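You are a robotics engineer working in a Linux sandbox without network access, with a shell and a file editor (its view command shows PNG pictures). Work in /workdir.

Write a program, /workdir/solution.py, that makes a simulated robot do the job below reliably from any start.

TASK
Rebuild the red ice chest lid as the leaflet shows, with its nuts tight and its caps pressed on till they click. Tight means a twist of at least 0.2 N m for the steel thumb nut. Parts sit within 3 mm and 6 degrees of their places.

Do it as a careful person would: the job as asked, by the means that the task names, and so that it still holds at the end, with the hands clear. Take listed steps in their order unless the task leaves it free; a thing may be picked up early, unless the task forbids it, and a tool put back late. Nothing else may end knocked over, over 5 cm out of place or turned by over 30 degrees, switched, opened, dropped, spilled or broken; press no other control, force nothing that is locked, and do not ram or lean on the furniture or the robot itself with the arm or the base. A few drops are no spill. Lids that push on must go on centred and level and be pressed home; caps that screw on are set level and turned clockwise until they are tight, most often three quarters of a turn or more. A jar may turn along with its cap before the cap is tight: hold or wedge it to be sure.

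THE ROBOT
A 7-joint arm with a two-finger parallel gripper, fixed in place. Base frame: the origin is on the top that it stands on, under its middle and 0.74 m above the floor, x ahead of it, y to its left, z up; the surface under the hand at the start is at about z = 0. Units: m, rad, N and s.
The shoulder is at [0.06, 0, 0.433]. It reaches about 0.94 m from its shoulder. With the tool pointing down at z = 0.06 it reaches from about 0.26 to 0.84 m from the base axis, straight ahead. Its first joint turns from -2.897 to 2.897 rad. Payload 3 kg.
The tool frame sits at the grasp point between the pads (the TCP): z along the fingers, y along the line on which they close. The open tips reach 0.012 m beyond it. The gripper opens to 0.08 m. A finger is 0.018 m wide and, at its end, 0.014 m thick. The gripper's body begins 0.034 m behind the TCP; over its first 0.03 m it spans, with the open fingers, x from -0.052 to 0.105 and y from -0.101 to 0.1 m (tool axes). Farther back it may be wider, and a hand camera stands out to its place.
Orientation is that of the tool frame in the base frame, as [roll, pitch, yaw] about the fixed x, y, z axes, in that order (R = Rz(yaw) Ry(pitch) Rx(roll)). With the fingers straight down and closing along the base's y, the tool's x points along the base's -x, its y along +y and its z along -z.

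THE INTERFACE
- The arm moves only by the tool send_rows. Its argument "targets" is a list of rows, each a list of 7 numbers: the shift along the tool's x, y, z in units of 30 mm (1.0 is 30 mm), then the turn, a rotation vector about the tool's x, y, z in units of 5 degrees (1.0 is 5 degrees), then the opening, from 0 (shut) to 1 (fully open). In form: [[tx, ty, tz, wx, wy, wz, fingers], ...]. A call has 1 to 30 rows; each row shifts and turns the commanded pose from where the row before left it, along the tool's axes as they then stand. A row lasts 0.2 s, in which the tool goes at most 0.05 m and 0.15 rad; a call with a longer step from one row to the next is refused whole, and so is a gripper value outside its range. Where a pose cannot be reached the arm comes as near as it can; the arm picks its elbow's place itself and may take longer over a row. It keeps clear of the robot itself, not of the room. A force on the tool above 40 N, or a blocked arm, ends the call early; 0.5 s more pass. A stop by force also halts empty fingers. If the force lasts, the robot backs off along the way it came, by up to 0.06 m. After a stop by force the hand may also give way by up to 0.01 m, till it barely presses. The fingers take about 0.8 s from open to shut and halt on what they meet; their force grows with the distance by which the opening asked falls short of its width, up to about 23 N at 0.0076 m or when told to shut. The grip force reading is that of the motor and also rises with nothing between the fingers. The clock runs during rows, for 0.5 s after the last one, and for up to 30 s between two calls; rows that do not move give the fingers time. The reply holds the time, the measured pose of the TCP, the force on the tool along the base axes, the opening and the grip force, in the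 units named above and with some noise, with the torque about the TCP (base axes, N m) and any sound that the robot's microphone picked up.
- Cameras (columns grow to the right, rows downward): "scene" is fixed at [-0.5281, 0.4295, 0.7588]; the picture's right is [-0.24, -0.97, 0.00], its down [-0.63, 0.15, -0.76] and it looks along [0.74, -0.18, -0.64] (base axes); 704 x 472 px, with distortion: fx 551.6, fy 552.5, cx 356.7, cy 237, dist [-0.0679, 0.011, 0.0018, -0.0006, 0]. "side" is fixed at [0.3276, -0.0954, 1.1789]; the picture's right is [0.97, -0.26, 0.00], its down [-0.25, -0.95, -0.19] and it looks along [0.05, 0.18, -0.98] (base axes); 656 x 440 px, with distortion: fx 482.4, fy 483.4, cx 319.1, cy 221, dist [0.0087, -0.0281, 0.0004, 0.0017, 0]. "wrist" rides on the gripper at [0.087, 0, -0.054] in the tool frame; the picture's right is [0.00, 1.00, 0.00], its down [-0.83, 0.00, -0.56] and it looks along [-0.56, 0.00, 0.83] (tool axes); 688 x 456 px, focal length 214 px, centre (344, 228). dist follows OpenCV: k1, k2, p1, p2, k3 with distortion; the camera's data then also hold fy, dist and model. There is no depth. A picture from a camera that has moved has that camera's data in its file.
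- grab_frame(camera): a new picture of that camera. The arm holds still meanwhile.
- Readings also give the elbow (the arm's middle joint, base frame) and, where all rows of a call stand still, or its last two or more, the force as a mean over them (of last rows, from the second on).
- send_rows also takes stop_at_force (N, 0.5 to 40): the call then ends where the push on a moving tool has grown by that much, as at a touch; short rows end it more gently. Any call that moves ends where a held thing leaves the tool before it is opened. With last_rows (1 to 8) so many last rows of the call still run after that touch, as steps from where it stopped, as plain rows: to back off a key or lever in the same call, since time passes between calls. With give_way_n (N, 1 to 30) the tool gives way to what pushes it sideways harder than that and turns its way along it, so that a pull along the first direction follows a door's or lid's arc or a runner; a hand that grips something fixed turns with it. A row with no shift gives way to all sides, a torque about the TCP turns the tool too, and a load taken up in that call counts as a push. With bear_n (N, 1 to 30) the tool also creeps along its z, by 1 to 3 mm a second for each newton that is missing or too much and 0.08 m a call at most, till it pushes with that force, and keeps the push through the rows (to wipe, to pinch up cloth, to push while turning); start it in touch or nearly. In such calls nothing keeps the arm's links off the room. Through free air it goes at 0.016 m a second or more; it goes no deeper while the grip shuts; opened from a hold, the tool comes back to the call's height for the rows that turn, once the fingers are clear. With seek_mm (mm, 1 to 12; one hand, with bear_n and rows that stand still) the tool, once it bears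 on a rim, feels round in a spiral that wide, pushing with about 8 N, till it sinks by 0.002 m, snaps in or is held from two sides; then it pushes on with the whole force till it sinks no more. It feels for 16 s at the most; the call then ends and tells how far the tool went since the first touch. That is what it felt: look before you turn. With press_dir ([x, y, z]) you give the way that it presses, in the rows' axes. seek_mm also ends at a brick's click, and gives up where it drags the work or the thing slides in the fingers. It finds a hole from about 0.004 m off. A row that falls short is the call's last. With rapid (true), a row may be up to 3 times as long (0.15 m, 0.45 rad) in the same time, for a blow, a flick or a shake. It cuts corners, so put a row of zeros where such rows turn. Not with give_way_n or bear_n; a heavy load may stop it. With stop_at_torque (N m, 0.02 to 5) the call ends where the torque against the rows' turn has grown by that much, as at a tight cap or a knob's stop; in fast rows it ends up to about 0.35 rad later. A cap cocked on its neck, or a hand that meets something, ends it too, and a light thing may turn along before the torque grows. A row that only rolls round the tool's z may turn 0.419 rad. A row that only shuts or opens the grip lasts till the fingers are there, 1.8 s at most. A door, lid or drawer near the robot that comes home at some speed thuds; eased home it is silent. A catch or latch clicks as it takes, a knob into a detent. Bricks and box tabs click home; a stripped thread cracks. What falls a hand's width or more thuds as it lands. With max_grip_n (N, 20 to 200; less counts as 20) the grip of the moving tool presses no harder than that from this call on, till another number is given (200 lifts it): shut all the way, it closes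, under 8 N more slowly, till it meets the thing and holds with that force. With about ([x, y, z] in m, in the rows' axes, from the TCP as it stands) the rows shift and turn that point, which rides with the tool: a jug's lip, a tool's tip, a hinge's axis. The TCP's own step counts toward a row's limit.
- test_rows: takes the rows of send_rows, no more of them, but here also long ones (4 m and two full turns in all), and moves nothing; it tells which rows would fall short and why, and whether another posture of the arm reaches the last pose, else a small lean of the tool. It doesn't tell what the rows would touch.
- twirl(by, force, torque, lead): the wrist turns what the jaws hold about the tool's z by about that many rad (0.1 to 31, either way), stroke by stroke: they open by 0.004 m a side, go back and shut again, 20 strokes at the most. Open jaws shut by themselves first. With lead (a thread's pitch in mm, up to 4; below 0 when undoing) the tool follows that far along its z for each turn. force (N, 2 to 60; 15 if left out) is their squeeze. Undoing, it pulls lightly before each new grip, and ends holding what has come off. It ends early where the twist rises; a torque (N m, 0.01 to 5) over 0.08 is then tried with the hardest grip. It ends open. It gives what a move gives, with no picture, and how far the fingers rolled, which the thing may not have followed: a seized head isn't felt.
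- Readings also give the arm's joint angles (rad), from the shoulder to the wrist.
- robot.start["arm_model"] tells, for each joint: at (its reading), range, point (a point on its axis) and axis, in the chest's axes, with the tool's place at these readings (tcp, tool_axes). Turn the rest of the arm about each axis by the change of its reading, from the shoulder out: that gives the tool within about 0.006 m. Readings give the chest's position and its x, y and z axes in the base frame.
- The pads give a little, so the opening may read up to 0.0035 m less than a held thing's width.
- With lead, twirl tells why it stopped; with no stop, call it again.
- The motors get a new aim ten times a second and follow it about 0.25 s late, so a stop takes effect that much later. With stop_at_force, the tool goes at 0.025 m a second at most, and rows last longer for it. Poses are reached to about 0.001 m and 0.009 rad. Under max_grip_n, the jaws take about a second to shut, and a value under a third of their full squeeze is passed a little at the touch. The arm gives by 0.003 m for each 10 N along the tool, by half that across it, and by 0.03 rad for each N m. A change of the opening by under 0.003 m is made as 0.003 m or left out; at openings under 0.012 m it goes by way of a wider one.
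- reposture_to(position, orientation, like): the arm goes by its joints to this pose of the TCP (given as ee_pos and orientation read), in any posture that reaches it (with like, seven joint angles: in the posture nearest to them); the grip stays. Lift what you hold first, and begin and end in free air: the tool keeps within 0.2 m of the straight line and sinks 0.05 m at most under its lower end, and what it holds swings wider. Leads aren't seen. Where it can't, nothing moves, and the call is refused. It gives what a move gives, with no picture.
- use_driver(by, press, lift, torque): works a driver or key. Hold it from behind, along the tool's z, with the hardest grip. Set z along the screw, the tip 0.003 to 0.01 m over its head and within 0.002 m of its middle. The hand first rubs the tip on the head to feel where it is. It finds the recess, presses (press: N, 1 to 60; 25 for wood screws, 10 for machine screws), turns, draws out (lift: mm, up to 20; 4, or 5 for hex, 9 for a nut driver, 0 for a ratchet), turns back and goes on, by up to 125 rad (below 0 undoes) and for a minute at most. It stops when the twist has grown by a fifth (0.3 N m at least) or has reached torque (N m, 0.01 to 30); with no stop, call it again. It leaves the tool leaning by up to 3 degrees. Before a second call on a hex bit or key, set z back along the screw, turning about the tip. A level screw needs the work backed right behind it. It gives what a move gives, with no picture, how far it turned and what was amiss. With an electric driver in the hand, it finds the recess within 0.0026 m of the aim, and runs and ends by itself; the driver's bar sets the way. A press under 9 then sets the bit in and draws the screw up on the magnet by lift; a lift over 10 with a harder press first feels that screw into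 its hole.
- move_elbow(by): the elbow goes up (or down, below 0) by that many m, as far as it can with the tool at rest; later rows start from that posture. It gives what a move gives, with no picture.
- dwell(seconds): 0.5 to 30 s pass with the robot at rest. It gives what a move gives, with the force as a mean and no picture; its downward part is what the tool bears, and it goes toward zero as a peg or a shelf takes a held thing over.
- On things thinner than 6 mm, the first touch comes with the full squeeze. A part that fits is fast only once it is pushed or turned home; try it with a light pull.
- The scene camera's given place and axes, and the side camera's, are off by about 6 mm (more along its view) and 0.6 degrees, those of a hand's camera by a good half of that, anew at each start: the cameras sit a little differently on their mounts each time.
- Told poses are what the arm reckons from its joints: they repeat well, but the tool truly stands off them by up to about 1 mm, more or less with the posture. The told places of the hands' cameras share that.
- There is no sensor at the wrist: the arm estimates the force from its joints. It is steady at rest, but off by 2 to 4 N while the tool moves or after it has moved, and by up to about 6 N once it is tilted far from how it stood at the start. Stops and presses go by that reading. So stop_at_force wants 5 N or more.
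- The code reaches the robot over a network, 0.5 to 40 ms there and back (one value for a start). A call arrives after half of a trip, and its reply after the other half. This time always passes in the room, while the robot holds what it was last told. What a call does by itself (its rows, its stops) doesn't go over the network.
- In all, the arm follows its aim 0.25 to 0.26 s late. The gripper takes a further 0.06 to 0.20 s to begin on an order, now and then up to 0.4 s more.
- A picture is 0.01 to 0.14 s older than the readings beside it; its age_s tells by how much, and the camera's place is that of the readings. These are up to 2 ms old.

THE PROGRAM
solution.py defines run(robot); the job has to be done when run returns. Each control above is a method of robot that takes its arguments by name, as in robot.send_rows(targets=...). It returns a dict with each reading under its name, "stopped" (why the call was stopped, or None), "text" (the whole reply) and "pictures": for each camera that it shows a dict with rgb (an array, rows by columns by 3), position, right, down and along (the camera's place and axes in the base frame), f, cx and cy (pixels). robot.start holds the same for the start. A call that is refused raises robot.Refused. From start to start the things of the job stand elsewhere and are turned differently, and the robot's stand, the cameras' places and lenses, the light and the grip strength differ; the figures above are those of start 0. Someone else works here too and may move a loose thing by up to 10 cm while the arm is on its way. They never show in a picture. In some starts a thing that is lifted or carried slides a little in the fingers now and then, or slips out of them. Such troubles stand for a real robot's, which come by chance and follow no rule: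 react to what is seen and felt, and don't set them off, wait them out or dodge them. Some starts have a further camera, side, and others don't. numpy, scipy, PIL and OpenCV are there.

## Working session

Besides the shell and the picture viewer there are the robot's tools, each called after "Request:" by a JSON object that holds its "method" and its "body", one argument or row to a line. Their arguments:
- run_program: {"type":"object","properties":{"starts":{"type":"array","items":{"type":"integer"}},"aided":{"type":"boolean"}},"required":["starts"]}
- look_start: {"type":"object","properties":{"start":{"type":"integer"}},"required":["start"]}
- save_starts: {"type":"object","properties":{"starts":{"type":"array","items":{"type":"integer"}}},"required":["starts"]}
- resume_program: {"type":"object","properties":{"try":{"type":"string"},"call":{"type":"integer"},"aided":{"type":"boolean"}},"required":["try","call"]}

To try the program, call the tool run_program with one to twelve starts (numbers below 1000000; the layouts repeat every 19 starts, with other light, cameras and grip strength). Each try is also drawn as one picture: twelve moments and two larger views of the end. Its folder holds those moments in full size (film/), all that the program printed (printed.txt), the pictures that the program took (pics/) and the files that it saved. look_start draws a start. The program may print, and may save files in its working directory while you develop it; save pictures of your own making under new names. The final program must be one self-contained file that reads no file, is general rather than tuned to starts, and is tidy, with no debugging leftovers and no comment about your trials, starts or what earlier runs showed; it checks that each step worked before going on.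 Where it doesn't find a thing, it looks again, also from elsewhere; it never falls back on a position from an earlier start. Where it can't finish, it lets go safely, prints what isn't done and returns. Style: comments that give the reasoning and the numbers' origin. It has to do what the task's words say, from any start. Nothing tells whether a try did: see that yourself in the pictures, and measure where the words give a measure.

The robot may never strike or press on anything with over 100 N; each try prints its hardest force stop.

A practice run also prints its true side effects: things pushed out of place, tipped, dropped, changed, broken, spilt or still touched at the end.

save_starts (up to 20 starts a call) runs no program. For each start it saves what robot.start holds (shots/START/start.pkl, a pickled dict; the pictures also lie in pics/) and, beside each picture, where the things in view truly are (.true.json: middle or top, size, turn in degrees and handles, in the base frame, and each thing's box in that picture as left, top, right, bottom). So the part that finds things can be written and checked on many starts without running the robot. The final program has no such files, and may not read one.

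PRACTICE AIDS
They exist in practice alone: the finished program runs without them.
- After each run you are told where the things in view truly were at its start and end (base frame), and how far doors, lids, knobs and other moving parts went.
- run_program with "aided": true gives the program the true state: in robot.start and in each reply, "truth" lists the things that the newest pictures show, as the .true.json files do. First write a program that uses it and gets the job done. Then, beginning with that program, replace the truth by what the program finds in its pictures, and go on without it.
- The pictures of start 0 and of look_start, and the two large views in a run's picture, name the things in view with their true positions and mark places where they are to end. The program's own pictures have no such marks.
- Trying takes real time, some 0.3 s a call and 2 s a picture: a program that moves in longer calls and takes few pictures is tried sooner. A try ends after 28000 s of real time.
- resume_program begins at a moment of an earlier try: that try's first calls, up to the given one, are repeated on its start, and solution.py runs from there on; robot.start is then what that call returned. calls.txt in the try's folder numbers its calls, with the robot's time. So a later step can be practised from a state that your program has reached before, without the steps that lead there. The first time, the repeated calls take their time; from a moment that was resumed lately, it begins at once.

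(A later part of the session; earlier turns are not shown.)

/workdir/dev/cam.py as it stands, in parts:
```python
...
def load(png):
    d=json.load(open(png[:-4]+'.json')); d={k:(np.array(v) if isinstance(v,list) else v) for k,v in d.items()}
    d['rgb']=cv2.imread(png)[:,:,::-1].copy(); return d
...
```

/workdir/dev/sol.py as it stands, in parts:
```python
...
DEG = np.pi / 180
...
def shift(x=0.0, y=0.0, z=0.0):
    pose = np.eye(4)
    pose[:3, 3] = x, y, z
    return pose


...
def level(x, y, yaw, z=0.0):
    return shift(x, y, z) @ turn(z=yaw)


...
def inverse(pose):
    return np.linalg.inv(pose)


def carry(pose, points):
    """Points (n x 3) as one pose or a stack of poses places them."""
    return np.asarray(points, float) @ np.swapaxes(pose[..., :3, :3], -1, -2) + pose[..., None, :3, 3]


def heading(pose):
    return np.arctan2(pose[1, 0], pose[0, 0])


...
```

```bash
cd /workdir; cat dev/src/20_robot.py
```

```text
# ---------------------------------------------------------------------------
# The robot: its shape, its kinematics and its moves.
# ---------------------------------------------------------------------------

DOWN = turn(x=np.pi)   # fingers straight down, the hand camera on the frame's +x side
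TIP = 12 * MM          # the fingertips reach this far beyond the TCP
FINGER = 9 * MM        # half a finger's width
WIDE = 80 * MM         # the full opening
AXIS = np.array([0.06, 0.0])  # where the first joint's axis stands

# The robot's own stand, measured in the fixed cameras' pictures: the plate that overhangs the
# table, the foot under it, the arm's base with its column, and the pole on the plate's corner.
PLATE = Box((-0.2, -0.13, 0.07), (0.15, 0.21, 0.1), pad=3 * MM)
STAND = [PLATE,
         Box((0, 0, -0.1), (0, 0, -0.03), pad=0.115),
         Box((-0.04, -0.02, 0.14), (0.05, 0.02, 0.17), pad=0.07),
         Box((0.06, 0, 0.17), (0.06, 0, 0.44), pad=0.075),
         Box((-0.17, 0.165, 0.1), (-0.17, 0.165, 1.5), pad=0.04)]
TABLE = Box((-2, -2, -1), (2, 2, 0))


def spheres(xs, ys, zs, radius):
    return np.array([(*centre, radius) for centre in product(xs, ys, zs)])


# The hand without its fingers as spheres (x, y, z, radius) in the tool frame: the task's figures,
# refined from side views of the hand, with 2 to 3 mm to spare.
HAND = np.vstack([
    spheres((-0.013, 0.013), np.linspace(-0.094, 0.094, 13), (-0.042,), 0.011),
    spheres((0,), np.linspace(-0.082, 0.082, 9), (-0.06, -0.088), 0.028),
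    spheres((-0.044,), (-0.009, 0.009), (-0.048, -0.068), 0.012),     # box on the hand's back
    spheres((0.092,), (0,), (-0.061,), 0.021),                        # camera
    spheres((0.04, 0.06), (0,), (-0.08,), 0.016),                     # its bracket
    spheres((-0.015, 0.015), (-0.068,), (-0.127,), 0.026),            # guiding grip
    spheres((0,), (0,), (-0.13, -0.17, -0.21, -0.25), 0.049)])        # wrist


def hand_spheres(opening):
    """The hand with its fingers, which step 13 mm outward between pad and root."""
    y = opening / 2 + np.array([3, 11]) * MM
    sides = np.r_[y, -y]
    return np.vstack([HAND,
                      spheres((-6 * MM, 6 * MM), sides, (9 * MM, 2 * MM, -5 * MM), 3 * MM),
                      spheres((0,), np.array([-1, 1]) * (opening / 2 + 0.014), (-0.014,), 0.009),
                      spheres((0,), np.array([-1, 1]) * (opening / 2 + 0.019), (-0.027,), 0.011)])


class Kinematics:
    """The arm as robot.start["arm_model"] gives it. All methods take stacks of postures."""

    def __init__(self, start):
        model, chest = start["arm_model"], np.array(start["chest position"])
        self.home = np.array(model["at"])
        self.low, self.high = np.array(model["range"]).T
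        self.points = np.array(model["point"]) + chest
        self.axes = unit(np.array(model["axis"]))
        self.tool = shift(*(np.array(model["tcp"]) + chest))
        self.tool[:3, :3] = Rotation.from_matrix(np.array(model["tool_axes"]).T).as_matrix()
        self.cross = [np.cross(np.eye(3), axis) for axis in self.axes]

    def forward(self, q):
        """Tool poses, and a point on each joint's axis with that axis."""
        pose = np.tile(np.eye(4), (len(q), 1, 1))
        points, axes = np.empty((2, len(q), 7, 3))
        for j, k in enumerate(self.cross):
            axes[:, j] = pose[:, :3, :3] @ self.axes[j]
            points[:, j] = pose[:, :3, :3] @ self.points[j] + pose[:, :3, 3]
            angle = (q[:, j] - self.home[j])[:, None, None]
            pose[:, :3, :3] = pose[:, :3, :3] @ (np.eye(3) + np.sin(angle) * k + (1 - np.cos(angle)) * (k @ k))
            pose[:, :3, 3] = points[:, j] - pose[:, :3, :3] @ self.points[j]
        return pose @ self.tool, points, axes

    def solve(self, goals, q, rounds=40, margin=0.04):
        """Damped least squares from postures q, kept `margin` rad off the joints' ends."""
        low, high = self.low + margin, self.high - margin
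        q = np.clip(q, low, high)
        for _ in range(rounds):
            pose, points, axes = self.forward(q)
            twist = Rotation.from_matrix(goals[:, :3, :3] @ pose[:, :3, :3].swapaxes(1, 2)).as_rotvec()
            error = np.hstack([goals[:, :3, 3] - pose[:, :3, 3], 0.3 * twist])
            jacobian = np.concatenate([np.cross(axes, pose[:, None, :3, 3] - points), 0.3 * axes], -1)
            if np.abs(error).max() < 0.05 * MM:
                break
            for _ in range(2):  # the second pass leaves out the joints that push against their ends
                square = jacobian.swapaxes(1, 2) @ jacobian + 2e-4 * np.eye(6)
                step = (jacobian @ np.linalg.solve(square, error[..., None]))[..., 0]
                stuck = ((q <= low) & (step < 0)) | ((q >= high) & (step > 0))
                jacobian = jacobian * ~stuck[..., None]
            step /= np.maximum(1, np.abs(step).max(1, keepdims=True) / 0.4)
            q = np.clip(q + step, low, high)
        return q, np.abs(error).max(1) < 0.5 * MM

    def seeds(self, goal):
        """Starting postures for a pose: the elbow up, then swung to either side."""
        azimuth = np.arctan2(goal[1, 3] - AXIS[1], goal[0, 3] - AXIS[0])
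        roll = wrap(azimuth - np.arctan2(goal[1, 1], goal[0, 1]) + np.pi / 2 + 0.8) - 0.8
        rows = []
        for swing, wrist in ((0, 0), (0.5, -0.9), (-0.5, 0.9), (0.9, -1.6), (-0.9, 1.6), (0, 1.4), (0, -1.4)):
            rows.append([azimuth - swing, 0.6, swing, 2.4, wrist, 0.5, wrap(roll - 0.7 * wrist + 0.8) - 0.8])
        return np.array(rows)

    def links(self, q):
        """Tool poses, and the arm from elbow to wrist as spheres (centres, radii)."""
        pose, points, axes = self.forward(q)
        elbow, wrist, flange = points[:, 3], points[:, 5], points[:, 6]
        along, bulge = axes[:, 4], axes[:, 5]
        centres = [wrist, (wrist + flange) / 2, wrist + 0.075 * bulge, wrist + 0.07 * bulge - 0.09 * along,
                   wrist + 0.035 * bulge - 0.18 * along, wrist - 0.27 * along, elbow]
        return pose, np.stack(centres, 1), np.array([0.06, 0.05, 0.058, 0.05, 0.055, 0.065, 0.1])


class Arm:
    """Plans and makes moves. `obstacles()` gives the boxes that the arm is to keep off."""

    def __init__(self, robot, obstacles):
        self.robot, self.obstacles = robot, obstacles
        self.kinematics = Kinematics(robot.start)
        self.reading = robot.start
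        self.aim = self.pose           # the commanded pose, from which the next row starts
        self.fingers = WIDE            # the commanded opening
        self.load = np.empty((0, 4))   # spheres round what is held, in the tool frame
        self.heard = ""

    @property
    def pose(self):
        pose = shift(*self.reading["ee_pos"])
        pose[:3, :3] = Rotation.from_euler("xyz", self.reading["orientation"]).as_matrix()
        return pose

    @property
    def joints(self):
        return np.array(self.reading["joint angles"])

    @property
    def opening(self):
        return self.reading["opening"]

    @property
    def force(self):
        return np.array(self.reading.get("mean force", self.reading["force"]))

    def call(self, control, **arguments):
        try:
            self.reading = getattr(self.robot, control)(**arguments)
        except self.robot.Refused as refusal:
            raise Trouble(f"{control} was refused: {refusal}") from None
        self.heard += self.reading["text"]
        return self.reading["stopped"]

    # -- planning --

    def hand_gap(self, poses, opening, boxes, load=None):
        shape = np.vstack([hand_spheres(opening), self.load if load is None else load])
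        return clearance(boxes + STAND + [TABLE], carry(poses, shape[:, :3]), shape[:, 3])

    def gap(self, q, opening, boxes, load=None):
        """The least gap between the whole arm, in each posture, and everything else."""
        poses, centres, radii = self.kinematics.links(q)
        return np.minimum(self.hand_gap(poses, opening, boxes, load),
                          clearance(boxes + STAND + [TABLE], centres, radii))

    def postures(self, ways, opening, boxes, load=None):
        """For each way (poses that rows will join), the best posture at its first pose and its cost.

        The cost is infinite where the arm cannot follow the way clear of the boxes.
        """
        ways = np.array(ways)
        best, cost = np.zeros((len(ways), 7)), np.full(len(ways), np.inf)
        free = np.flatnonzero((self.hand_gap(ways, opening, boxes, load) > 0).all(1))
        if len(free):
            seeds = np.array([self.kinematics.seeds(ways[i, -1]) for i in free])
            owner, q = np.repeat(free, seeds.shape[1]), seeds.reshape(-1, 7)
            # Solve the last pose first, as it is the tightest, and walk back from there.
            room = np.full(len(q), np.inf)
            for k in reversed(range(ways.shape[1])):
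                if len(q):
                    last = k == ways.shape[1] - 1
                    new, good = self.kinematics.solve(ways[owner, k], q, 40 if last else 12)
                    good &= last | (np.abs(new - q).max(1) < 1.2)
                    good[good] = self.gap(new[good], opening, boxes, load) > 0
                    room = np.minimum(room, np.minimum(new - self.kinematics.low, self.kinematics.high - new).min(1))
                    owner, q, room = owner[good], new[good], room[good]
            # An upright elbow and a straight wrist, well off the joints' ends, track rows best.
            price = (0.3 * np.abs(q[:, 2]) + 0.3 * np.abs(q[:, 4]) + 4 * np.maximum(0, 0.2 - room)
                     + 0.05 * np.abs(q - self.joints).sum(1))
            for i, posture, amount in zip(owner, q, price):
                if amount < cost[i]:
                    best[i], cost[i] = posture, amount
        return best, cost

    def route(self, goal):
        """Postures that lead to the goal posture by straight joint moves in free air."""
        boxes, start = self.obstacles(), self.joints
        ends = np.array([start, goal])
        slack = self.gap(ends, self.opening, boxes) - 2 * MM

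        def free(a, b):
            """Keep 15 mm off, except near an end that is itself closer to something."""
            q = np.linspace(a, b, 3 + int(np.abs(b - a).max() / 0.03))
            poses = self.kinematics.forward(q)[0]
            away = np.abs(q[:, None] - ends).max(-1)
            needed = np.minimum(0.015, (slack + 0.02 * away).min(1))
            sinks = min(poses[0, 2, 3], poses[-1, 2, 3]) - poses[:, 2, 3].min()
            return sinks < 0.04 and (self.gap(q, self.opening, boxes) >= needed).all()

        if free(start, goal):
            return [goal]
        # Otherwise go by postures above the two ends, the lowest and nearest that will do.
        stops = []
        for q, pose in zip(ends, self.kinematics.forward(ends)[0]):
            out = np.append(unit(pose[:2, 3] - AXIS), 0)
            moves = sorted(product((0.05, 0.12, 0.2, 0.3), (0, 0.08, -0.08, 0.18, -0.18)),
                           key=lambda move: move[0] + 1.5 * abs(move[1]))
            raised = np.array([shift(*(out * far)) @ shift(z=up) @ pose for up, far in moves])
            found, good = self.kinematics.solve(raised, np.tile(q, (len(moves), 1)), 20)
            good &= self.gap(found, self.opening, boxes) > 0.015
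            stops.append([q] + [stop for stop in found[good] if free(q, stop)])
        pairs = sorted(product(range(len(stops[0])), range(len(stops[1]))), key=sum)[1:]
        for i, j in pairs[:80]:
            if free(stops[0][i], stops[1][j]):
                return [stops[0][i]] * (i > 0) + [stops[1][j]] * (j > 0) + [goal]
        # Last, by an upright posture 0.45 m out and 0.4 m up, where the hand can turn freely.
        for share in (0.5, 0.0, 1.0):
            middle = start + (goal - start) * share
            middle = np.array([middle[0] + middle[2], -0.25, 0, 2.4, 0, 1.0, middle[6] + 0.7 * middle[4]])
            middle = np.clip(middle, self.kinematics.low + 0.1, self.kinematics.high - 0.1)
            ways = [next((k for k, stop in enumerate(side) if free(stop, middle)), None) for side in stops]
            if None not in ways:
                i, j = ways
                return [stops[0][i]] * (i > 0) + [middle] + [stops[1][j]] * (j > 0) + [goal]
        raise Trouble("no free way for the arm")

    # -- moving --

    def travel(self, pose, posture):
        """Go by the joints to a pose in free air."""
        steps, last = [], self.joints
        for stop in self.route(posture):
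            # Short legs keep the tool near the straight line, as reposture_to demands.
            legs = 1 + int(np.abs(stop - last)[:4].max() / 1.1)
            steps += list(np.linspace(last, stop, legs + 1)[1:])
            last = stop
        poses = list(self.kinematics.forward(np.array(steps))[0][:-1]) + [pose]
        for q, goal in zip(steps, poses):
            stopped = self.call("reposture_to", position=goal[:3, 3].tolist(), like=q.tolist(),
                                orientation=Rotation.from_matrix(goal[:3, :3]).as_euler("xyz").tolist())
            self.aim = self.pose if stopped else goal
            if stopped:
                raise Trouble(f"the arm was stopped on its way: {stopped}")

    def rows(self, start, goal, step):
        """Rows for the straight way between two poses, `step` m and 0.12 rad a row at most."""
        way = goal[:3, 3] - start[:3, 3]
        twist = Rotation.from_matrix(start[:3, :3].T @ goal[:3, :3]).as_rotvec()
        count = 1 + int(max(np.linalg.norm(way) / step, np.linalg.norm(twist) / 0.12))
        return [[*((start @ turn(*twist * i / count))[:3, :3].T @ way / count / 0.03).tolist(),
                 *(twist / count / (5 * DEG)).tolist(), float(self.fingers / WIDE)] for i in range(count)]

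    def move(self, *goals, step=0.025, **options):
        """Go straight through the poses; gives the reason if the move was stopped."""
        rows = sum((self.rows(a, b, step) for a, b in zip((self.aim,) + goals, goals)), [])
        for first in range(0, len(rows), 30):
            stopped = self.call("send_rows", targets=rows[first:first + 30], **options)
            if stopped:
                self.aim = self.pose
                return stopped
        # After a row that fell short, the commanded pose is no longer the one asked for.
        off = np.linalg.norm(self.pose[:3, 3] - goals[-1][:3, 3])
        self.aim = self.pose if "out of reach" in self.reading["text"] else goals[-1]
        return "out of reach" if "out of reach" in self.reading["text"] and off > 2 * MM else None

    def set_fingers(self, opening, **options):
        self.fingers = float(np.clip(opening, 0, WIDE))
        self.call("send_rows", targets=[[0, 0, 0, 0, 0, 0, self.fingers / WIDE]], **options)
```

```bash
cd /workdir; cat dev/cam.py dev/fit0.py dev/coarse0.py dev/mont.py
```

```text
import numpy as np, cv2, json, pickle
def load(png):
    d=json.load(open(png[:-4]+'.json')); d={k:(np.array(v) if isinstance(v,list) else v) for k,v in d.items()}
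    d['rgb']=cv2.imread(png)[:,:,::-1].copy(); return d
def project(c,P):
    P=np.asarray(P,float); d=P-c['position']
    z=d@c['along']; x=d@c['right']/z; y=d@c['down']/z
    if 'dist' in c:
        k1,k2,p1,p2,k3=c['dist']; r2=x*x+y*y; k=1+k1*r2+k2*r2*r2+k3*r2**3
        x,y=x*k+2*p1*x*y+p2*(r2+2*x*x), y*k+p1*(r2+2*y*y)+2*p2*x*y
    uv=np.stack([c['f']*x+c['cx'],c.get('fy',c['f'])*y+c['cy']],-1)
    uv[z<0.02]=-1e4
    return uv
def ortho(c,x0,x1,y0,y1,z,res,T=None):
    xs=np.arange(x0,x1,res); ys=np.arange(y1,y0,-res)
    X,Y=np.meshgrid(xs,ys); P=np.stack([X,Y,np.full_like(X,z)],-1)
    if T is not None:
        a=T[2]; P=P@np.array([[np.cos(a),np.sin(a),0],[-np.sin(a),np.cos(a),0],[0,0,1]])+[T[0],T[1],0]
    uv=project(c,P).astype(np.float32)
    return cv2.remap(c['rgb'],uv[...,0],uv[...,1],cv2.INTER_CUBIC)
def grid(im,x0,y1,res,step):
    im=im.copy(); h,w=im.shape[:2]
    for x in np.arange(np.ceil(x0/step)*step,x0+w*res,step):
        u=int(round((x-x0)/res)); im[:,min(u,w-1)]=im[:,min(u,w-1)]//2+np.array([0,127,0],np.uint8)*(1 if abs(x)>1e-6 else 0)
    for y in np.arange(np.floor(y1/step)*step,y1-h*res,-step):
        v=int(round((y1-y)/res)); im[min(v,h-1)]=im[min(v,h-1)]//2+np.array([0,127,0],np.uint8)*(1 if abs(y)>1e-6 else 0)
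    return im
def save(f,im): cv2.imwrite(f,np.ascontiguousarray(im[:,:,::-1]))
import sys,glob; sys.path.insert(0,'dev')
from cam import *
from scipy.spatial.transform import Rotation as Rot
from scipy.optimize import least_squares
from scipy.ndimage import map_coordinates, gaussian_filter1d
def corr(c,k):
    M=np.stack([c['right'],c['down'],c['along']],1); U,_,V=np.linalg.svd(M); M=U@V
    d=dict(c); d['position']=c['position']+M@k[:3]; M=M@Rot.from_rotvec(k[3:6]).as_matrix()
    d['right'],d['down'],d['along']=M.T
    if len(k)>6: d['f']=c['f']*(1+k[6])
    return d
def rect(cx,cy,w,h,z,m,n=10):
    P=[];N=[]
    for t in np.linspace(-1,1,n):
        for s in (-1,1):
            P.append([cx+s*w/2,cy+t*(h/2-m),z]);N.append([s,0,0])
            P.append([cx+t*(w/2-m),cy+s*h/2,z]);N.append([0,s,0])
    return P,N
def model(g):
    z,xl,xs,w,hl,hs,W,H=g
    P=[];N=[];K=[]
    for cx,h in ((-xl,hl),(-xs,hs),(xs,hs),(xl,hl)):
        p,n=rect(cx,0,w,h,z,0.006); P+=p;N+=n;K+=[0]*len(p)
    p,n=rect(0,0,W,H,z,0.02,30); P+=p;N+=n;K+=[1]*len(p)
    return np.array(P),np.array(N,float),np.array(K)
def place(P,T,tr=True):
    a=T[2]; return P@np.array([[np.cos(a),np.sin(a),0],[-np.sin(a),np.cos(a),0],[0,0,1]])+(np.array([T[0],T[1],0]) if tr else 0)
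def measure(c,P,N,K,rng):
    uv=project(c,P); t=np.cross(N,[0,0,1.]); tv=project(c,P+t*1e-3)-uv; tv/=np.linalg.norm(tv,axis=1,keepdims=True)+1e-9
    n=np.stack([-tv[:,1],tv[:,0]],1); n*=np.sign(((project(c,P+N*1e-3)-uv)*n).sum(1))[:,None]
    s=np.arange(-rng-2,rng+2.01,0.25)
    G=c['rgb'][:,:,1].astype(float)
    prof=0
    for o in (-2,-1,0,1,2):
        q=uv[:,None]+s[None,:,None]*n[:,None]+o*tv[:,None]
        prof=prof+map_coordinates(G,[q[...,1],q[...,0]],order=1)/5
    d=gaussian_filter1d(prof,2.5,axis=1,order=1)*4*np.where(K==0,1,-1)[:,None]
    d[:,:8]=0;d[:,-8:]=0
    i=d.argmax(1).clip(1,len(s)-2); r=np.arange(len(i)); a,b,cc=d[r,i-1],d[r,i],d[r,i+1]
    off=s[i]+0.25*0.5*(a-cc)/np.minimum(a-2*b+cc,-1e-9)
    ok=(b>4)&(uv[:,0]>8)&(uv[:,0]<680)&(uv[:,1]>8)&(uv[:,1]<280)&(abs(off)<rng)
    return uv+off[:,None]*n,n,ok
if __name__=='__main__':
    fs=sorted(glob.glob('runs/004_start17/pics/*wrist.png'))[1:10]+['runs/003_start17/pics/%s_wrist.png'%s for s in ('002','022','024','026')]
    cs=[load(f) for f in fs]
    x=np.r_[np.zeros(7),0.26,-0.31,-np.pi/2,0.025,0.087,0.029,0.042,0.09,0.065,0.29,0.19]
    for freef in (0,1):
      for rng in (7,4,2,2):
        P,N,K=model(x[10:]); obs=[measure(corr(c,x[:7]),place(P,x[7:10]),place(N,x[7:10],0),K,rng) for c in cs]
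        def res(x):
            P=place(model(x[10:18])[0],x[7:10])
            return np.concatenate([((project(corr(c,x[:7]),P)-q)*n).sum(1)[ok] for c,(q,n,ok) in zip(cs,obs)]+[[x[6]*(0 if freef else 1e5)]])
        r=least_squares(res,x,loss='soft_l1',f_scale=0.3,x_scale=1e-3); x=r.x
      np.set_printoptions(suppress=True,linewidth=150)
      print(np.round(x[:3]*1e3,2),np.round(np.degrees(x[3:6]),3),x[6],np.round(x[7:9]*1e3,2),np.degrees(x[9]),np.round(x[10:]*1e3,2),np.median(abs(r.fun)),len(r.fun))
      if not freef: np.save('/tmp/k17.npy',x)
    P=model(x[10:])[0]
    for c,(q,n,ok) in zip(cs,obs):
        r=least_squares(lambda T:((project(corr(c,x[:7]),place(P,T)+[0,0,T[3]])-q)*n).sum(1)[ok],np.r_[x[7:10],0],loss='soft_l1',f_scale=0.3,x_scale=1e-3)
        print(np.round((r.x[:2]-x[7:9])*1e3,2),round(r.x[3]*1e3,2),round(np.degrees(r.x[2]-x[9]),3),round(np.median(abs(r.fun)),3),ok.sum())
import sys,glob; sys.path.insert(0,'dev')
from cam import *
import time
def template(res,yaw):
    n=int(0.22/res); X,Y=np.meshgrid(np.arange(-n,n+1)*res,-np.arange(-n,n+1)*res)
    x=X*np.cos(yaw)+Y*np.sin(yaw); y=-X*np.sin(yaw)+Y*np.cos(yaw)
    deck=(abs(x)<0.146)&(abs(y)<0.096)
    pocket=((abs(abs(x)-0.0885)<0.0215)&(abs(y)<0.046))|((abs(abs(x)-0.0295)<0.0215)&(abs(y)<0.033))
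    return deck,pocket,(abs(x)<0.165)&(abs(y)<0.115)&~deck,(abs(x)<0.125)&(abs(y)<0.06)&~pocket
out={}
for s in range(19):
    d=pickle.load(open(f'shots/{s}/start.pkl','rb')); res=0.004
    best=[]
    maps=[]
    for c in d['pictures'].values():
        im=ortho(c,-0.4,0.8,-0.7,0.7,0.025,res).astype(np.float32)+4
        L=np.log(im[...,1]); maps.append((np.clip(L-cv2.GaussianBlur(L,(0,0),5),-0.15,0.15),))
    for yaw in np.radians(np.arange(0,180,3)):
        deck,pocket,out_,rib=template(res,yaw)
        t=np.where(deck,np.where(pocket,0.6,1),0).astype(np.float32); t=np.clip(t-cv2.GaussianBlur(t,(0,0),5),-0.15,0.15)
        sc=sum(np.maximum(cv2.filter2D(m[0],-1,t),0) for m in maps)/(t*t).sum()
        _,v,_,l=cv2.minMaxLoc(sc); best.append((v,-0.4+l[0]*res,0.7-l[1]*res,np.degrees(yaw)))
    best.sort(reverse=True); print(s,np.round(best[0],3),np.round([b for b in best if np.hypot(b[1]-best[0][1],b[2]-best[0][2])>0.03][0],3))
import sys
from PIL import Image
def mont(fs,out,cols=2,scale=1.0):
    ims=[Image.open(f).convert('RGB') for f in fs]
    w,h=int(ims[0].width*scale),int(ims[0].height*scale)
    W=Image.new('RGB',(cols*w,-(-len(ims)//cols)*h))
    for i,im in enumerate(ims): W.paste(im.resize((w,h),Image.LANCZOS),((i%cols)*w,(i//cols)*h))
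    W.save(out)
if __name__=='__main__':
    mont(sys.argv[4:],sys.argv[1],int(sys.argv[2]),float(sys.argv[3]))
```

View /workdir/start0/pics/000_scene.png

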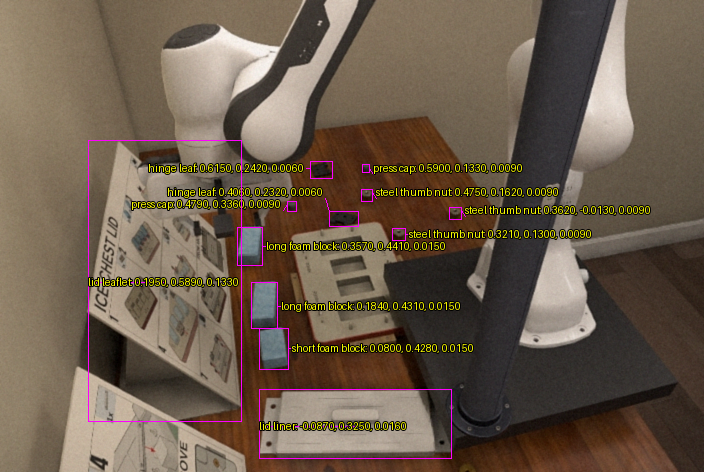

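```bash
cd /workdir; ls runs/004_start17/pics | head -80; cat shots/17/pics/000_scene.true.json | head -c 3000; python3 - <<'E'
import pickle
for s in range(19):
    d=pickle.load(open(f'shots/{s}/start.pkl','rb')); print(s, list(d['pictures']), d['ee_pos'], d['orientation'])
print(d.keys()); print({k:(v if k!='rgb' else v.shape) for k,v in d['pictures']['wrist'].items()}); print({k:(v if k!='rgb' else v.shape) for k,v in d['pictures']['scene'].items()})
E
```

```text
000_scene.json
000_scene.png
000_side.json
000_side.png
000_wrist.json
000_wrist.png
035_wrist.json
035_wrist.png
038_wrist.json
038_wrist.png
040_wrist.json
040_wrist.png
042_wrist.json
042_wrist.png
045_wrist.json
045_wrist.png
047_wrist.json
047_wrist.png
050_wrist.json
050_wrist.png
052_wrist.json
052_wrist.png
054_wrist.json
054_wrist.png
059_wrist.json
059_wrist.png
064_wrist.json
064_wrist.png
069_wrist.json
069_wrist.png
074_wrist.json
074_wrist.png
079_wrist.json
079_wrist.png
084_wrist.json
084_wrist.png
089_wrist.json
089_wrist.png
094_wrist.json
094_wrist.png
099_wrist.json
099_wrist.png
104_wrist.json
104_wrist.png
109_wrist.json
109_wrist.png
114_wrist.json
114_wrist.png
{"time_s": 0.0, "things": [{"name": "long foam block", "centre": [0.439, -0.49, 0.015], "size": [0.041, 0.09, 0.03], "yaw": -31.0, "tilt": 0, "foot_top_z": [0.0, 0.03], "box": [371, 143, 411, 181]}, {"name": "short foam block", "centre": [0.423, -0.178, 0.015], "size": [0.041, 0.064, 0.03], "yaw": -1.0, "tilt": 0, "foot_top_z": [0.0, 0.03], "box": [246, 134, 275, 157]}, {"name": "short foam block", "centre": [0.112, -0.568, 0.015], "size": [0.041, 0.064, 0.03], "yaw": -55.0, "tilt": 0, "foot_top_z": [0.0, 0.03], "box": [388, 289, 418, 324]}, {"name": "long foam block", "centre": [0.44, -0.371, 0.015], "size": [0.041, 0.09, 0.03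], "yaw": -9.0, "tilt": 0, "foot_top_z": [0.0, 0.03], "box": [320, 138, 361, 167]}, {"name": "lid liner", "centre": [0.293, -0.025, 0.016], "size": [0.282, 0.105, 0.032], "yaw": 0.0, "tilt": 0, "foot_top_z": [0.0, 0.032], "box": [146, 158, 196, 242]}, {"name": "hinge leaf", "centre": [0.065, -0.368, 0.006], "size": [0.05, 0.044, 0.012], "yaw": -161.0, "tilt": 0, "foot_top_z": [0.0, 0.012], "box": [298, 299, 319, 325]}, {"name": "hinge leaf", "centre": [0.195, -0.723, 0.006], "size": [0.05, 0.044, 0.012], "yaw": 123.0, "tilt": 0, "foot_top_z": [0.0, 0.012], "box": [463, 269, 492, 295]}, {"name": "latch catch", "centre": [0.306, -0.535, 0.008], "size": [0.052, 0.048, 0.015], "yaw": 108.0, "tilt": 0, "foot_top_z": [0.0, 0.015], "box": [388, 208, 414, 232]}, {"name": "steel thumb nut", "centre": [0.54, -0.545, 0.009], "size": [0.025, 0.025, 0.018], "yaw": -131.0, "tilt": 0, "foot_top_z": [0.0, 0.018], "box": [414, 122, 425, 133]}, {"name": "steel thumb nut", "centre": [0.526, -0.664, 0.009], "size": [0.025, 0.025, 0.018], "yaw": 66.0, "tilt": 0, "foot_top_z": [0.0, 0.018], "box": [462, 136, 474, 147]}, {"name": "steel thumb nut", "centre": [-0.011, -0.402, 0.009], "size": [0.025, 0.025, 0.018], "yaw": -29.0, "tilt": 0, "foot_top_z": [0.0, 0.018], "box": [309, 344, 321, 356]}, {"name": "press cap", "centre": [0.396, -0.686, 0.009], "size": [0.018, 0.018, 0.017], "yaw": -70.0, "tilt": 0, "foot_top_z": [0.0, 0.017], "box": [466, 190, 475, 199]}, {"name": "press cap", "centre": [0.086, -0.302, 0.009], "size": [0.018, 0.018, 0.017], "yaw": -107.0, "tilt": 0, "foot_top_z": [0.0, 0.017], "box": [274, 292, 284, 301]}, {"name": "press cap", "centre": [0.465, -0.63, 0.009], "size": [0.018, 0.018, 0.017], "yaw": -105.0, "tilt": 0, "foot_top_z": [0.0, 0.017], "box": [446, 158, 455, 168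]}, {"name": "press cap", "centre": [0.418, -0.639, 0.009], "size": [0.018, 0.018, 0.017], "yaw": 142.0, "tilt": 0, "foot_top_z": [0.0, 0.017], "box": [447, 177, 457, 187]}, {"name": "lid shell", "centre": [0.26, -0.31, 0.022], "size": [0.296, 0.196, 0.043], "yaw": -90.0, "tilt": 0, "foot_top_z": [0.0, 0.043], "box": [270, 173, 370, 246]}]}0 ['scene', 'wrist', 'side'] [0.1343, 0.4667, 0.2535] [3.14, 0.0, -3.14]
1 ['scene', 'wrist', 'side'] [0.3646, -0.2786, 0.3178] [3.141, 0.0, 3.14]
2 ['scene', 'wrist', 'side'] [0.2548, -0.3409, 0.2812] [-3.142, 0.0, -3.14]
3 ['scene', 'wrist', 'side'] [0.0638, 0.5335, 0.258] [-3.142, 0.0, -3.141]
4 ['scene', 'wrist', 'side'] [0.375, -0.3069, 0.2947] [3.14, -0.002, 3.14]
5 ['scene', 'wrist', 'side'] [0.4849, 0.2426, 0.3044] [-3.14, -0.002, 3.142]
6 ['scene', 'wrist', 'side'] [0.4852, -0.0032, 0.2855] [3.141, 0.0, 3.141]
7 ['scene', 'wrist', 'side'] [0.2245, -0.3702, 0.3193] [3.141, 0.0, -3.14]
8 ['scene', 'wrist', 'side'] [0.4942, 0.1972, 0.2527] [3.141, 0.0, -3.14]
9 ['scene', 'wrist', 'side'] [0.2611, 0.4087, 0.3043] [-3.141, 0.0, -3.141]
10 ['scene', 'wrist', 'side'] [0.1113, -0.5053, 0.3143] [-3.14, 0.002, -3.14]
11 ['scene', 'wrist', 'side'] [0.334, -0.2933, 0.3166] [-3.14, 0.0, -3.138]
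12 ['scene', 'wrist', 'side'] [0.2325, 0.3952, 0.3369] [3.141, 0.0, -3.141]
13 ['scene', 'wrist', 'side'] [0.4238, 0.0806, 0.3463] [3.141, 0.0, -3.142]
14 ['scene', 'wrist', 'side'] [0.4022, -0.2712, 0.2968] [-3.142, 0.0, -3.141]
15 ['scene', 'wrist', 'side'] [0.2798, -0.397, 0.2542] [-3.14, 0.0, -3.141]
16 ['scene', 'wrist', 'side'] [0.4632, 0.1758, 0.2706] [3.142, 0.0, 3.141]
17 ['scene', 'wrist', 'side'] [0.099, -0.3892, 0.2558] [3.142, 0.002, -3.14]
18 ['scene', 'wrist', 'side'] [0.2078, -0.4825, 0.28] [-3.142, 0.0, 3.141]
dict_keys(['stopped', 'text', 't', 'ee_pos', 'orientation', 'force', 'ft_torque', 'opening', 'gripper_force', 'joint angles', 'elbow', 'chest position', 'chest axes', 'pictures', 'arm_model'])
{'position': array([ 0.122 , -0.4832,  0.3343]), 'right': array([-3.0e-04,  1.0e+00, -1.3e-03]), 'down': array([0.8271, 0.001 , 0.5621]), 'along': array([ 0.5621, -0.001 , -0.8271]), 'f': 213.8, 'cx': 344.0, 'cy': 228.0, 'age_s': 0.031, 'rgb': (456, 688, 3)}
{'position': array([ 0.3984, -0.5   ,  0.5546]), 'right': array([-0.0029,  1.    ,  0.    ]), 'down': array([ 0.9634,  0.0028, -0.268 ]), 'along': array([-2.680e-01, -8.000e-04, -9.634e-01]), 'f': 316.2, 'cx': 356.7, 'cy': 237.0, 'fy': 316.7, 'dist': array([-0.0679,  0.011 ,  0.0018, -0.0006,  0.    ]), 'model': 'radial', 'age_s': 0.031, 'rgb': (472, 704, 3)}
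```

```bash
cd /workdir; P=runs/004_start17/pics; python3 dev/mont.py /tmp/m.png 2 1.0 $P/035_wrist.png $P/047_wrist.png $P/059_wrist.png $P/074_wrist.png $P/089_wrist.png $P/104_wrist.png
```

```text
(no output)
```

View /tmp/m.png

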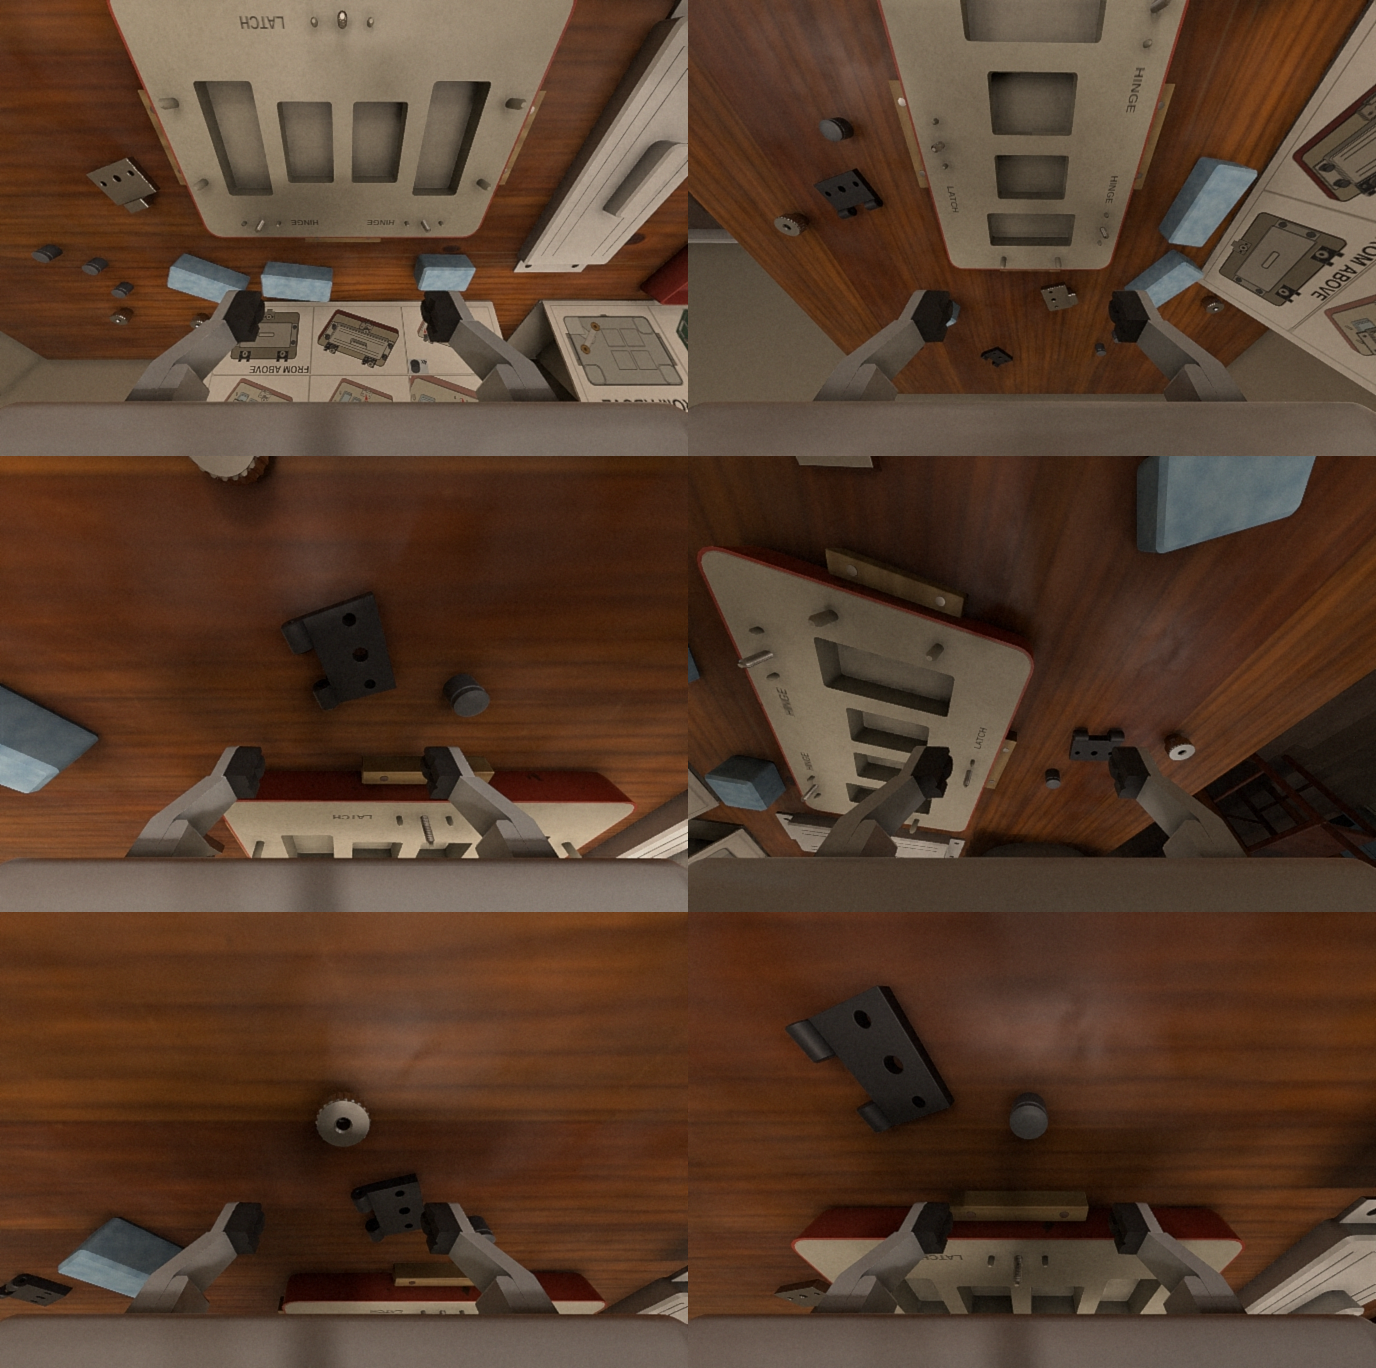

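```bash
cd /workdir; python3 - <<'E'
import pickle,sys,json,numpy as np
sys.path.insert(0,'dev')
from sol import *
np.set_printoptions(suppress=True,precision=3,linewidth=160)
for s in range(19):
    d=pickle.load(open(f'shots/{s}/start.pkl','rb')); c=d['pictures']['wrist']
    T=shift(*d['ee_pos']); T[:3,:3]=Rotation.from_euler('xyz',d['orientation']).as_matrix()
    th={}
    for cam in ('scene','side','wrist'):
        for t in json.load(open(f'shots/{s}/pics/000_{cam}.true.json'))['things']: th[(t['name'],tuple(t['centre']))]=t
    sh=[t for t in th.values() if t['name']=='lid shell'][0]; S=level(*sh['centre'][:2],sh['yaw']*DEG)
    lf=[t for t in th.values() if t['name']=='lid leaflet']
    L=inverse(S)@level(*lf[0]['centre'][:2],lf[0]['yaw']*DEG) if lf else np.eye(4)
    print(s,carry(inverse(T),[c['position']])[0],T[:3,:3].T@c['along'],c['f'],c['rgb'].shape,'dist' in c, L[:2,3],round(heading(L)/DEG), lf[0]['size'] if lf else '', len(th))
names={}
for s in range(19):
    for cam in ('scene','side','wrist'):
        for t in json.load(open(f'shots/{s}/pics/000_{cam}.true.json'))['things']: names.setdefault(t['name'],set()).add(tuple(t['size']))
print(names)
E
```

```text
Traceback (most recent call last):
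  File "<stdin>", line 11, in <module>
IndexError: list index out of range
```

```bash
cd /workdir; cat starts.txt | head -5; python3 - <<'E'
import pickle,sys,json,numpy as np
sys.path.insert(0,'dev')
from sol import *
np.set_printoptions(suppress=True,precision=3,linewidth=160)
for s in range(19):
    d=pickle.load(open(f'shots/{s}/start.pkl','rb')); c=d['pictures']['wrist']
    T=shift(*d['ee_pos']); T[:3,:3]=Rotation.from_euler('xyz',d['orientation']).as_matrix()
    th={}
    for cam in ('scene','side','wrist'):
        for t in json.load(open(f'shots/{s}/pics/000_{cam}.true.json'))['things']: th[(t['name'],tuple(t['centre']))]=t
    sh=[t for t in th.values() if t['name']=='lid shell']; S=level(*sh[0]['centre'][:2],sh[0]['yaw']*DEG) if sh else np.eye(4)
    lf=[t for t in th.values() if t['name']=='lid leaflet']
    L=inverse(S)@level(*lf[0]['centre'][:2],lf[0]['yaw']*DEG) if lf else np.eye(4)
    print(s,carry(inverse(T),[c['position']])[0],T[:3,:3].T@c['along'],c['f'],c['rgb'].shape,'dist' in c, L[:2,3],round(heading(L)/DEG), lf[0]['size'] if lf else '', len(th),len(sh))
names={}
for s in range(19):
    for cam in ('scene','side','wrist'):
        for t in json.load(open(f'shots/{s}/pics/000_{cam}.true.json'))['things']: names.setdefault(t['name'],set()).add(tuple(t['size']))
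print(names)
E
```

```text
0 [0.1343, 0.4667, 0.2535] [3.14, 0.0, -3.14] [1.401, 0.086, 0.012, 2.492, -0.002, 0.562, 1.412] ['scene', 'wrist', 'side'] [((472, 704, 3), 551.6, [-0.53, 0.43, 0.76]), ((456, 688, 3), 213.8, [0.05, 0.47, 0.31]), ((440, 656, 3), 482.4, [0.33, -0.1, 1.18])] [-0.0, 0.0, 0.4331]
     long foam block [0.357, 0.441, 0.015] [0.041, 0.09, 0.03] 79.0 0
     short foam block [0.08, 0.428, 0.015] [0.041, 0.064, 0.03] 89.0 0
     short foam block [0.541, 0.406, 0.015] [0.041, 0.064, 0.03] -114.0 0
     long foam block [0.184, 0.431, 0.015] [0.041, 0.09, 0.03] 80.0 0
0 [ 0.088 -0.    -0.054] [-0.564  0.002  0.826] 213.8 (456, 688, 3) False [0.195 0.589] 0 [0.42, 0.193, 0.265] 16 0
1 [ 0.087 -0.    -0.054] [-0.563  0.     0.826] 213.8 (456, 688, 3) False [0. 0.] 0  16 1
2 [ 0.087 -0.001 -0.054] [-0.562 -0.     0.827] 213.8 (456, 688, 3) False [0. 0.] 0  16 1
3 [ 0.087  0.001 -0.054] [-0.561  0.     0.828] 213.8 (456, 688, 3) False [0.007 0.596] 0 [0.42, 0.193, 0.265] 16 0
4 [ 0.086 -0.    -0.054] [-0.562  0.001  0.827] 213.8 (456, 688, 3) False [0. 0.] 0  16 1
5 [ 0.086 -0.001 -0.053] [-0.563 -0.002  0.827] 213.8 (456, 688, 3) False [0.425 0.411] -45 [0.42, 0.193, 0.265] 16 0
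6 [ 0.086 -0.001 -0.054] [-0.563  0.     0.827] 213.8 (456, 688, 3) False [0.576 0.157] -87 [0.42, 0.193, 0.265] 16 0
7 [ 0.086  0.001 -0.054] [-0.562 -0.002  0.827] 213.8 (456, 688, 3) False [0. 0.] 0  15 0
8 [ 0.087 -0.001 -0.054] [-0.563 -0.     0.827] 213.8 (456, 688, 3) False [0.638 0.199] -45 [0.42, 0.193, 0.265] 16 0
9 [ 0.086  0.    -0.054] [-0.563 -0.     0.827] 213.8 (456, 688, 3) False [0.168 0.577] 0 [0.42, 0.193, 0.265] 16 0
10 [ 0.086 -0.    -0.054] [-0.561  0.001  0.828] 213.8 (456, 688, 3) False [0. 0.] 0  16 1
11 [ 0.086 -0.001 -0.054] [-0.562 -0.001  0.827] 213.8 (456, 688, 3) False [0. 0.] 0  16 1
12 [ 0.086 -0.    -0.054] [-0.563  0.     0.827] 213.8 (456, 688, 3) False [0.21  0.592] 0 [0.42, 0.193, 0.265] 16 0
13 [ 0.086 -0.001 -0.054] [-0.561 -0.     0.828] 213.8 (456, 688, 3) False [0. 0.] 0  16 1
14 [ 0.087  0.001 -0.054] [-0.563  0.001  0.827] 213.8 (456, 688, 3) False [0. 0.] 0  16 1
15 [ 0.087  0.001 -0.054] [-0.562 -0.001  0.827] 213.8 (456, 688, 3) False [0. 0.] 0  16 1
16 [ 0.086  0.    -0.054] [-0.562  0.     0.827] 213.8 (456, 688, 3) False [0. 0.] 0  16 1
17 [ 0.086  0.    -0.054] [-0.562 -0.001  0.827] 213.8 (456, 688, 3) False [0. 0.] 0  16 1
18 [ 0.086 -0.001 -0.054] [-0.562 -0.001  0.827] 213.8 (456, 688, 3) False [0. 0.] 0  16 1
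{'long foam block': {(0.041, 0.09, 0.03)}, 'short foam block': {(0.041, 0.064, 0.03)}, 'lid liner': {(0.282, 0.105, 0.032)}, 'hinge leaf': {(0.05, 0.044, 0.012)}, 'latch catch': {(0.052, 0.048, 0.015)}, 'steel thumb nut': {(0.025, 0.025, 0.018)}, 'press cap': {(0.018, 0.018, 0.017)}, 'lid leaflet': {(0.42, 0.193, 0.265)}, 'lid shell': {(0.296, 0.196, 0.043)}}
```

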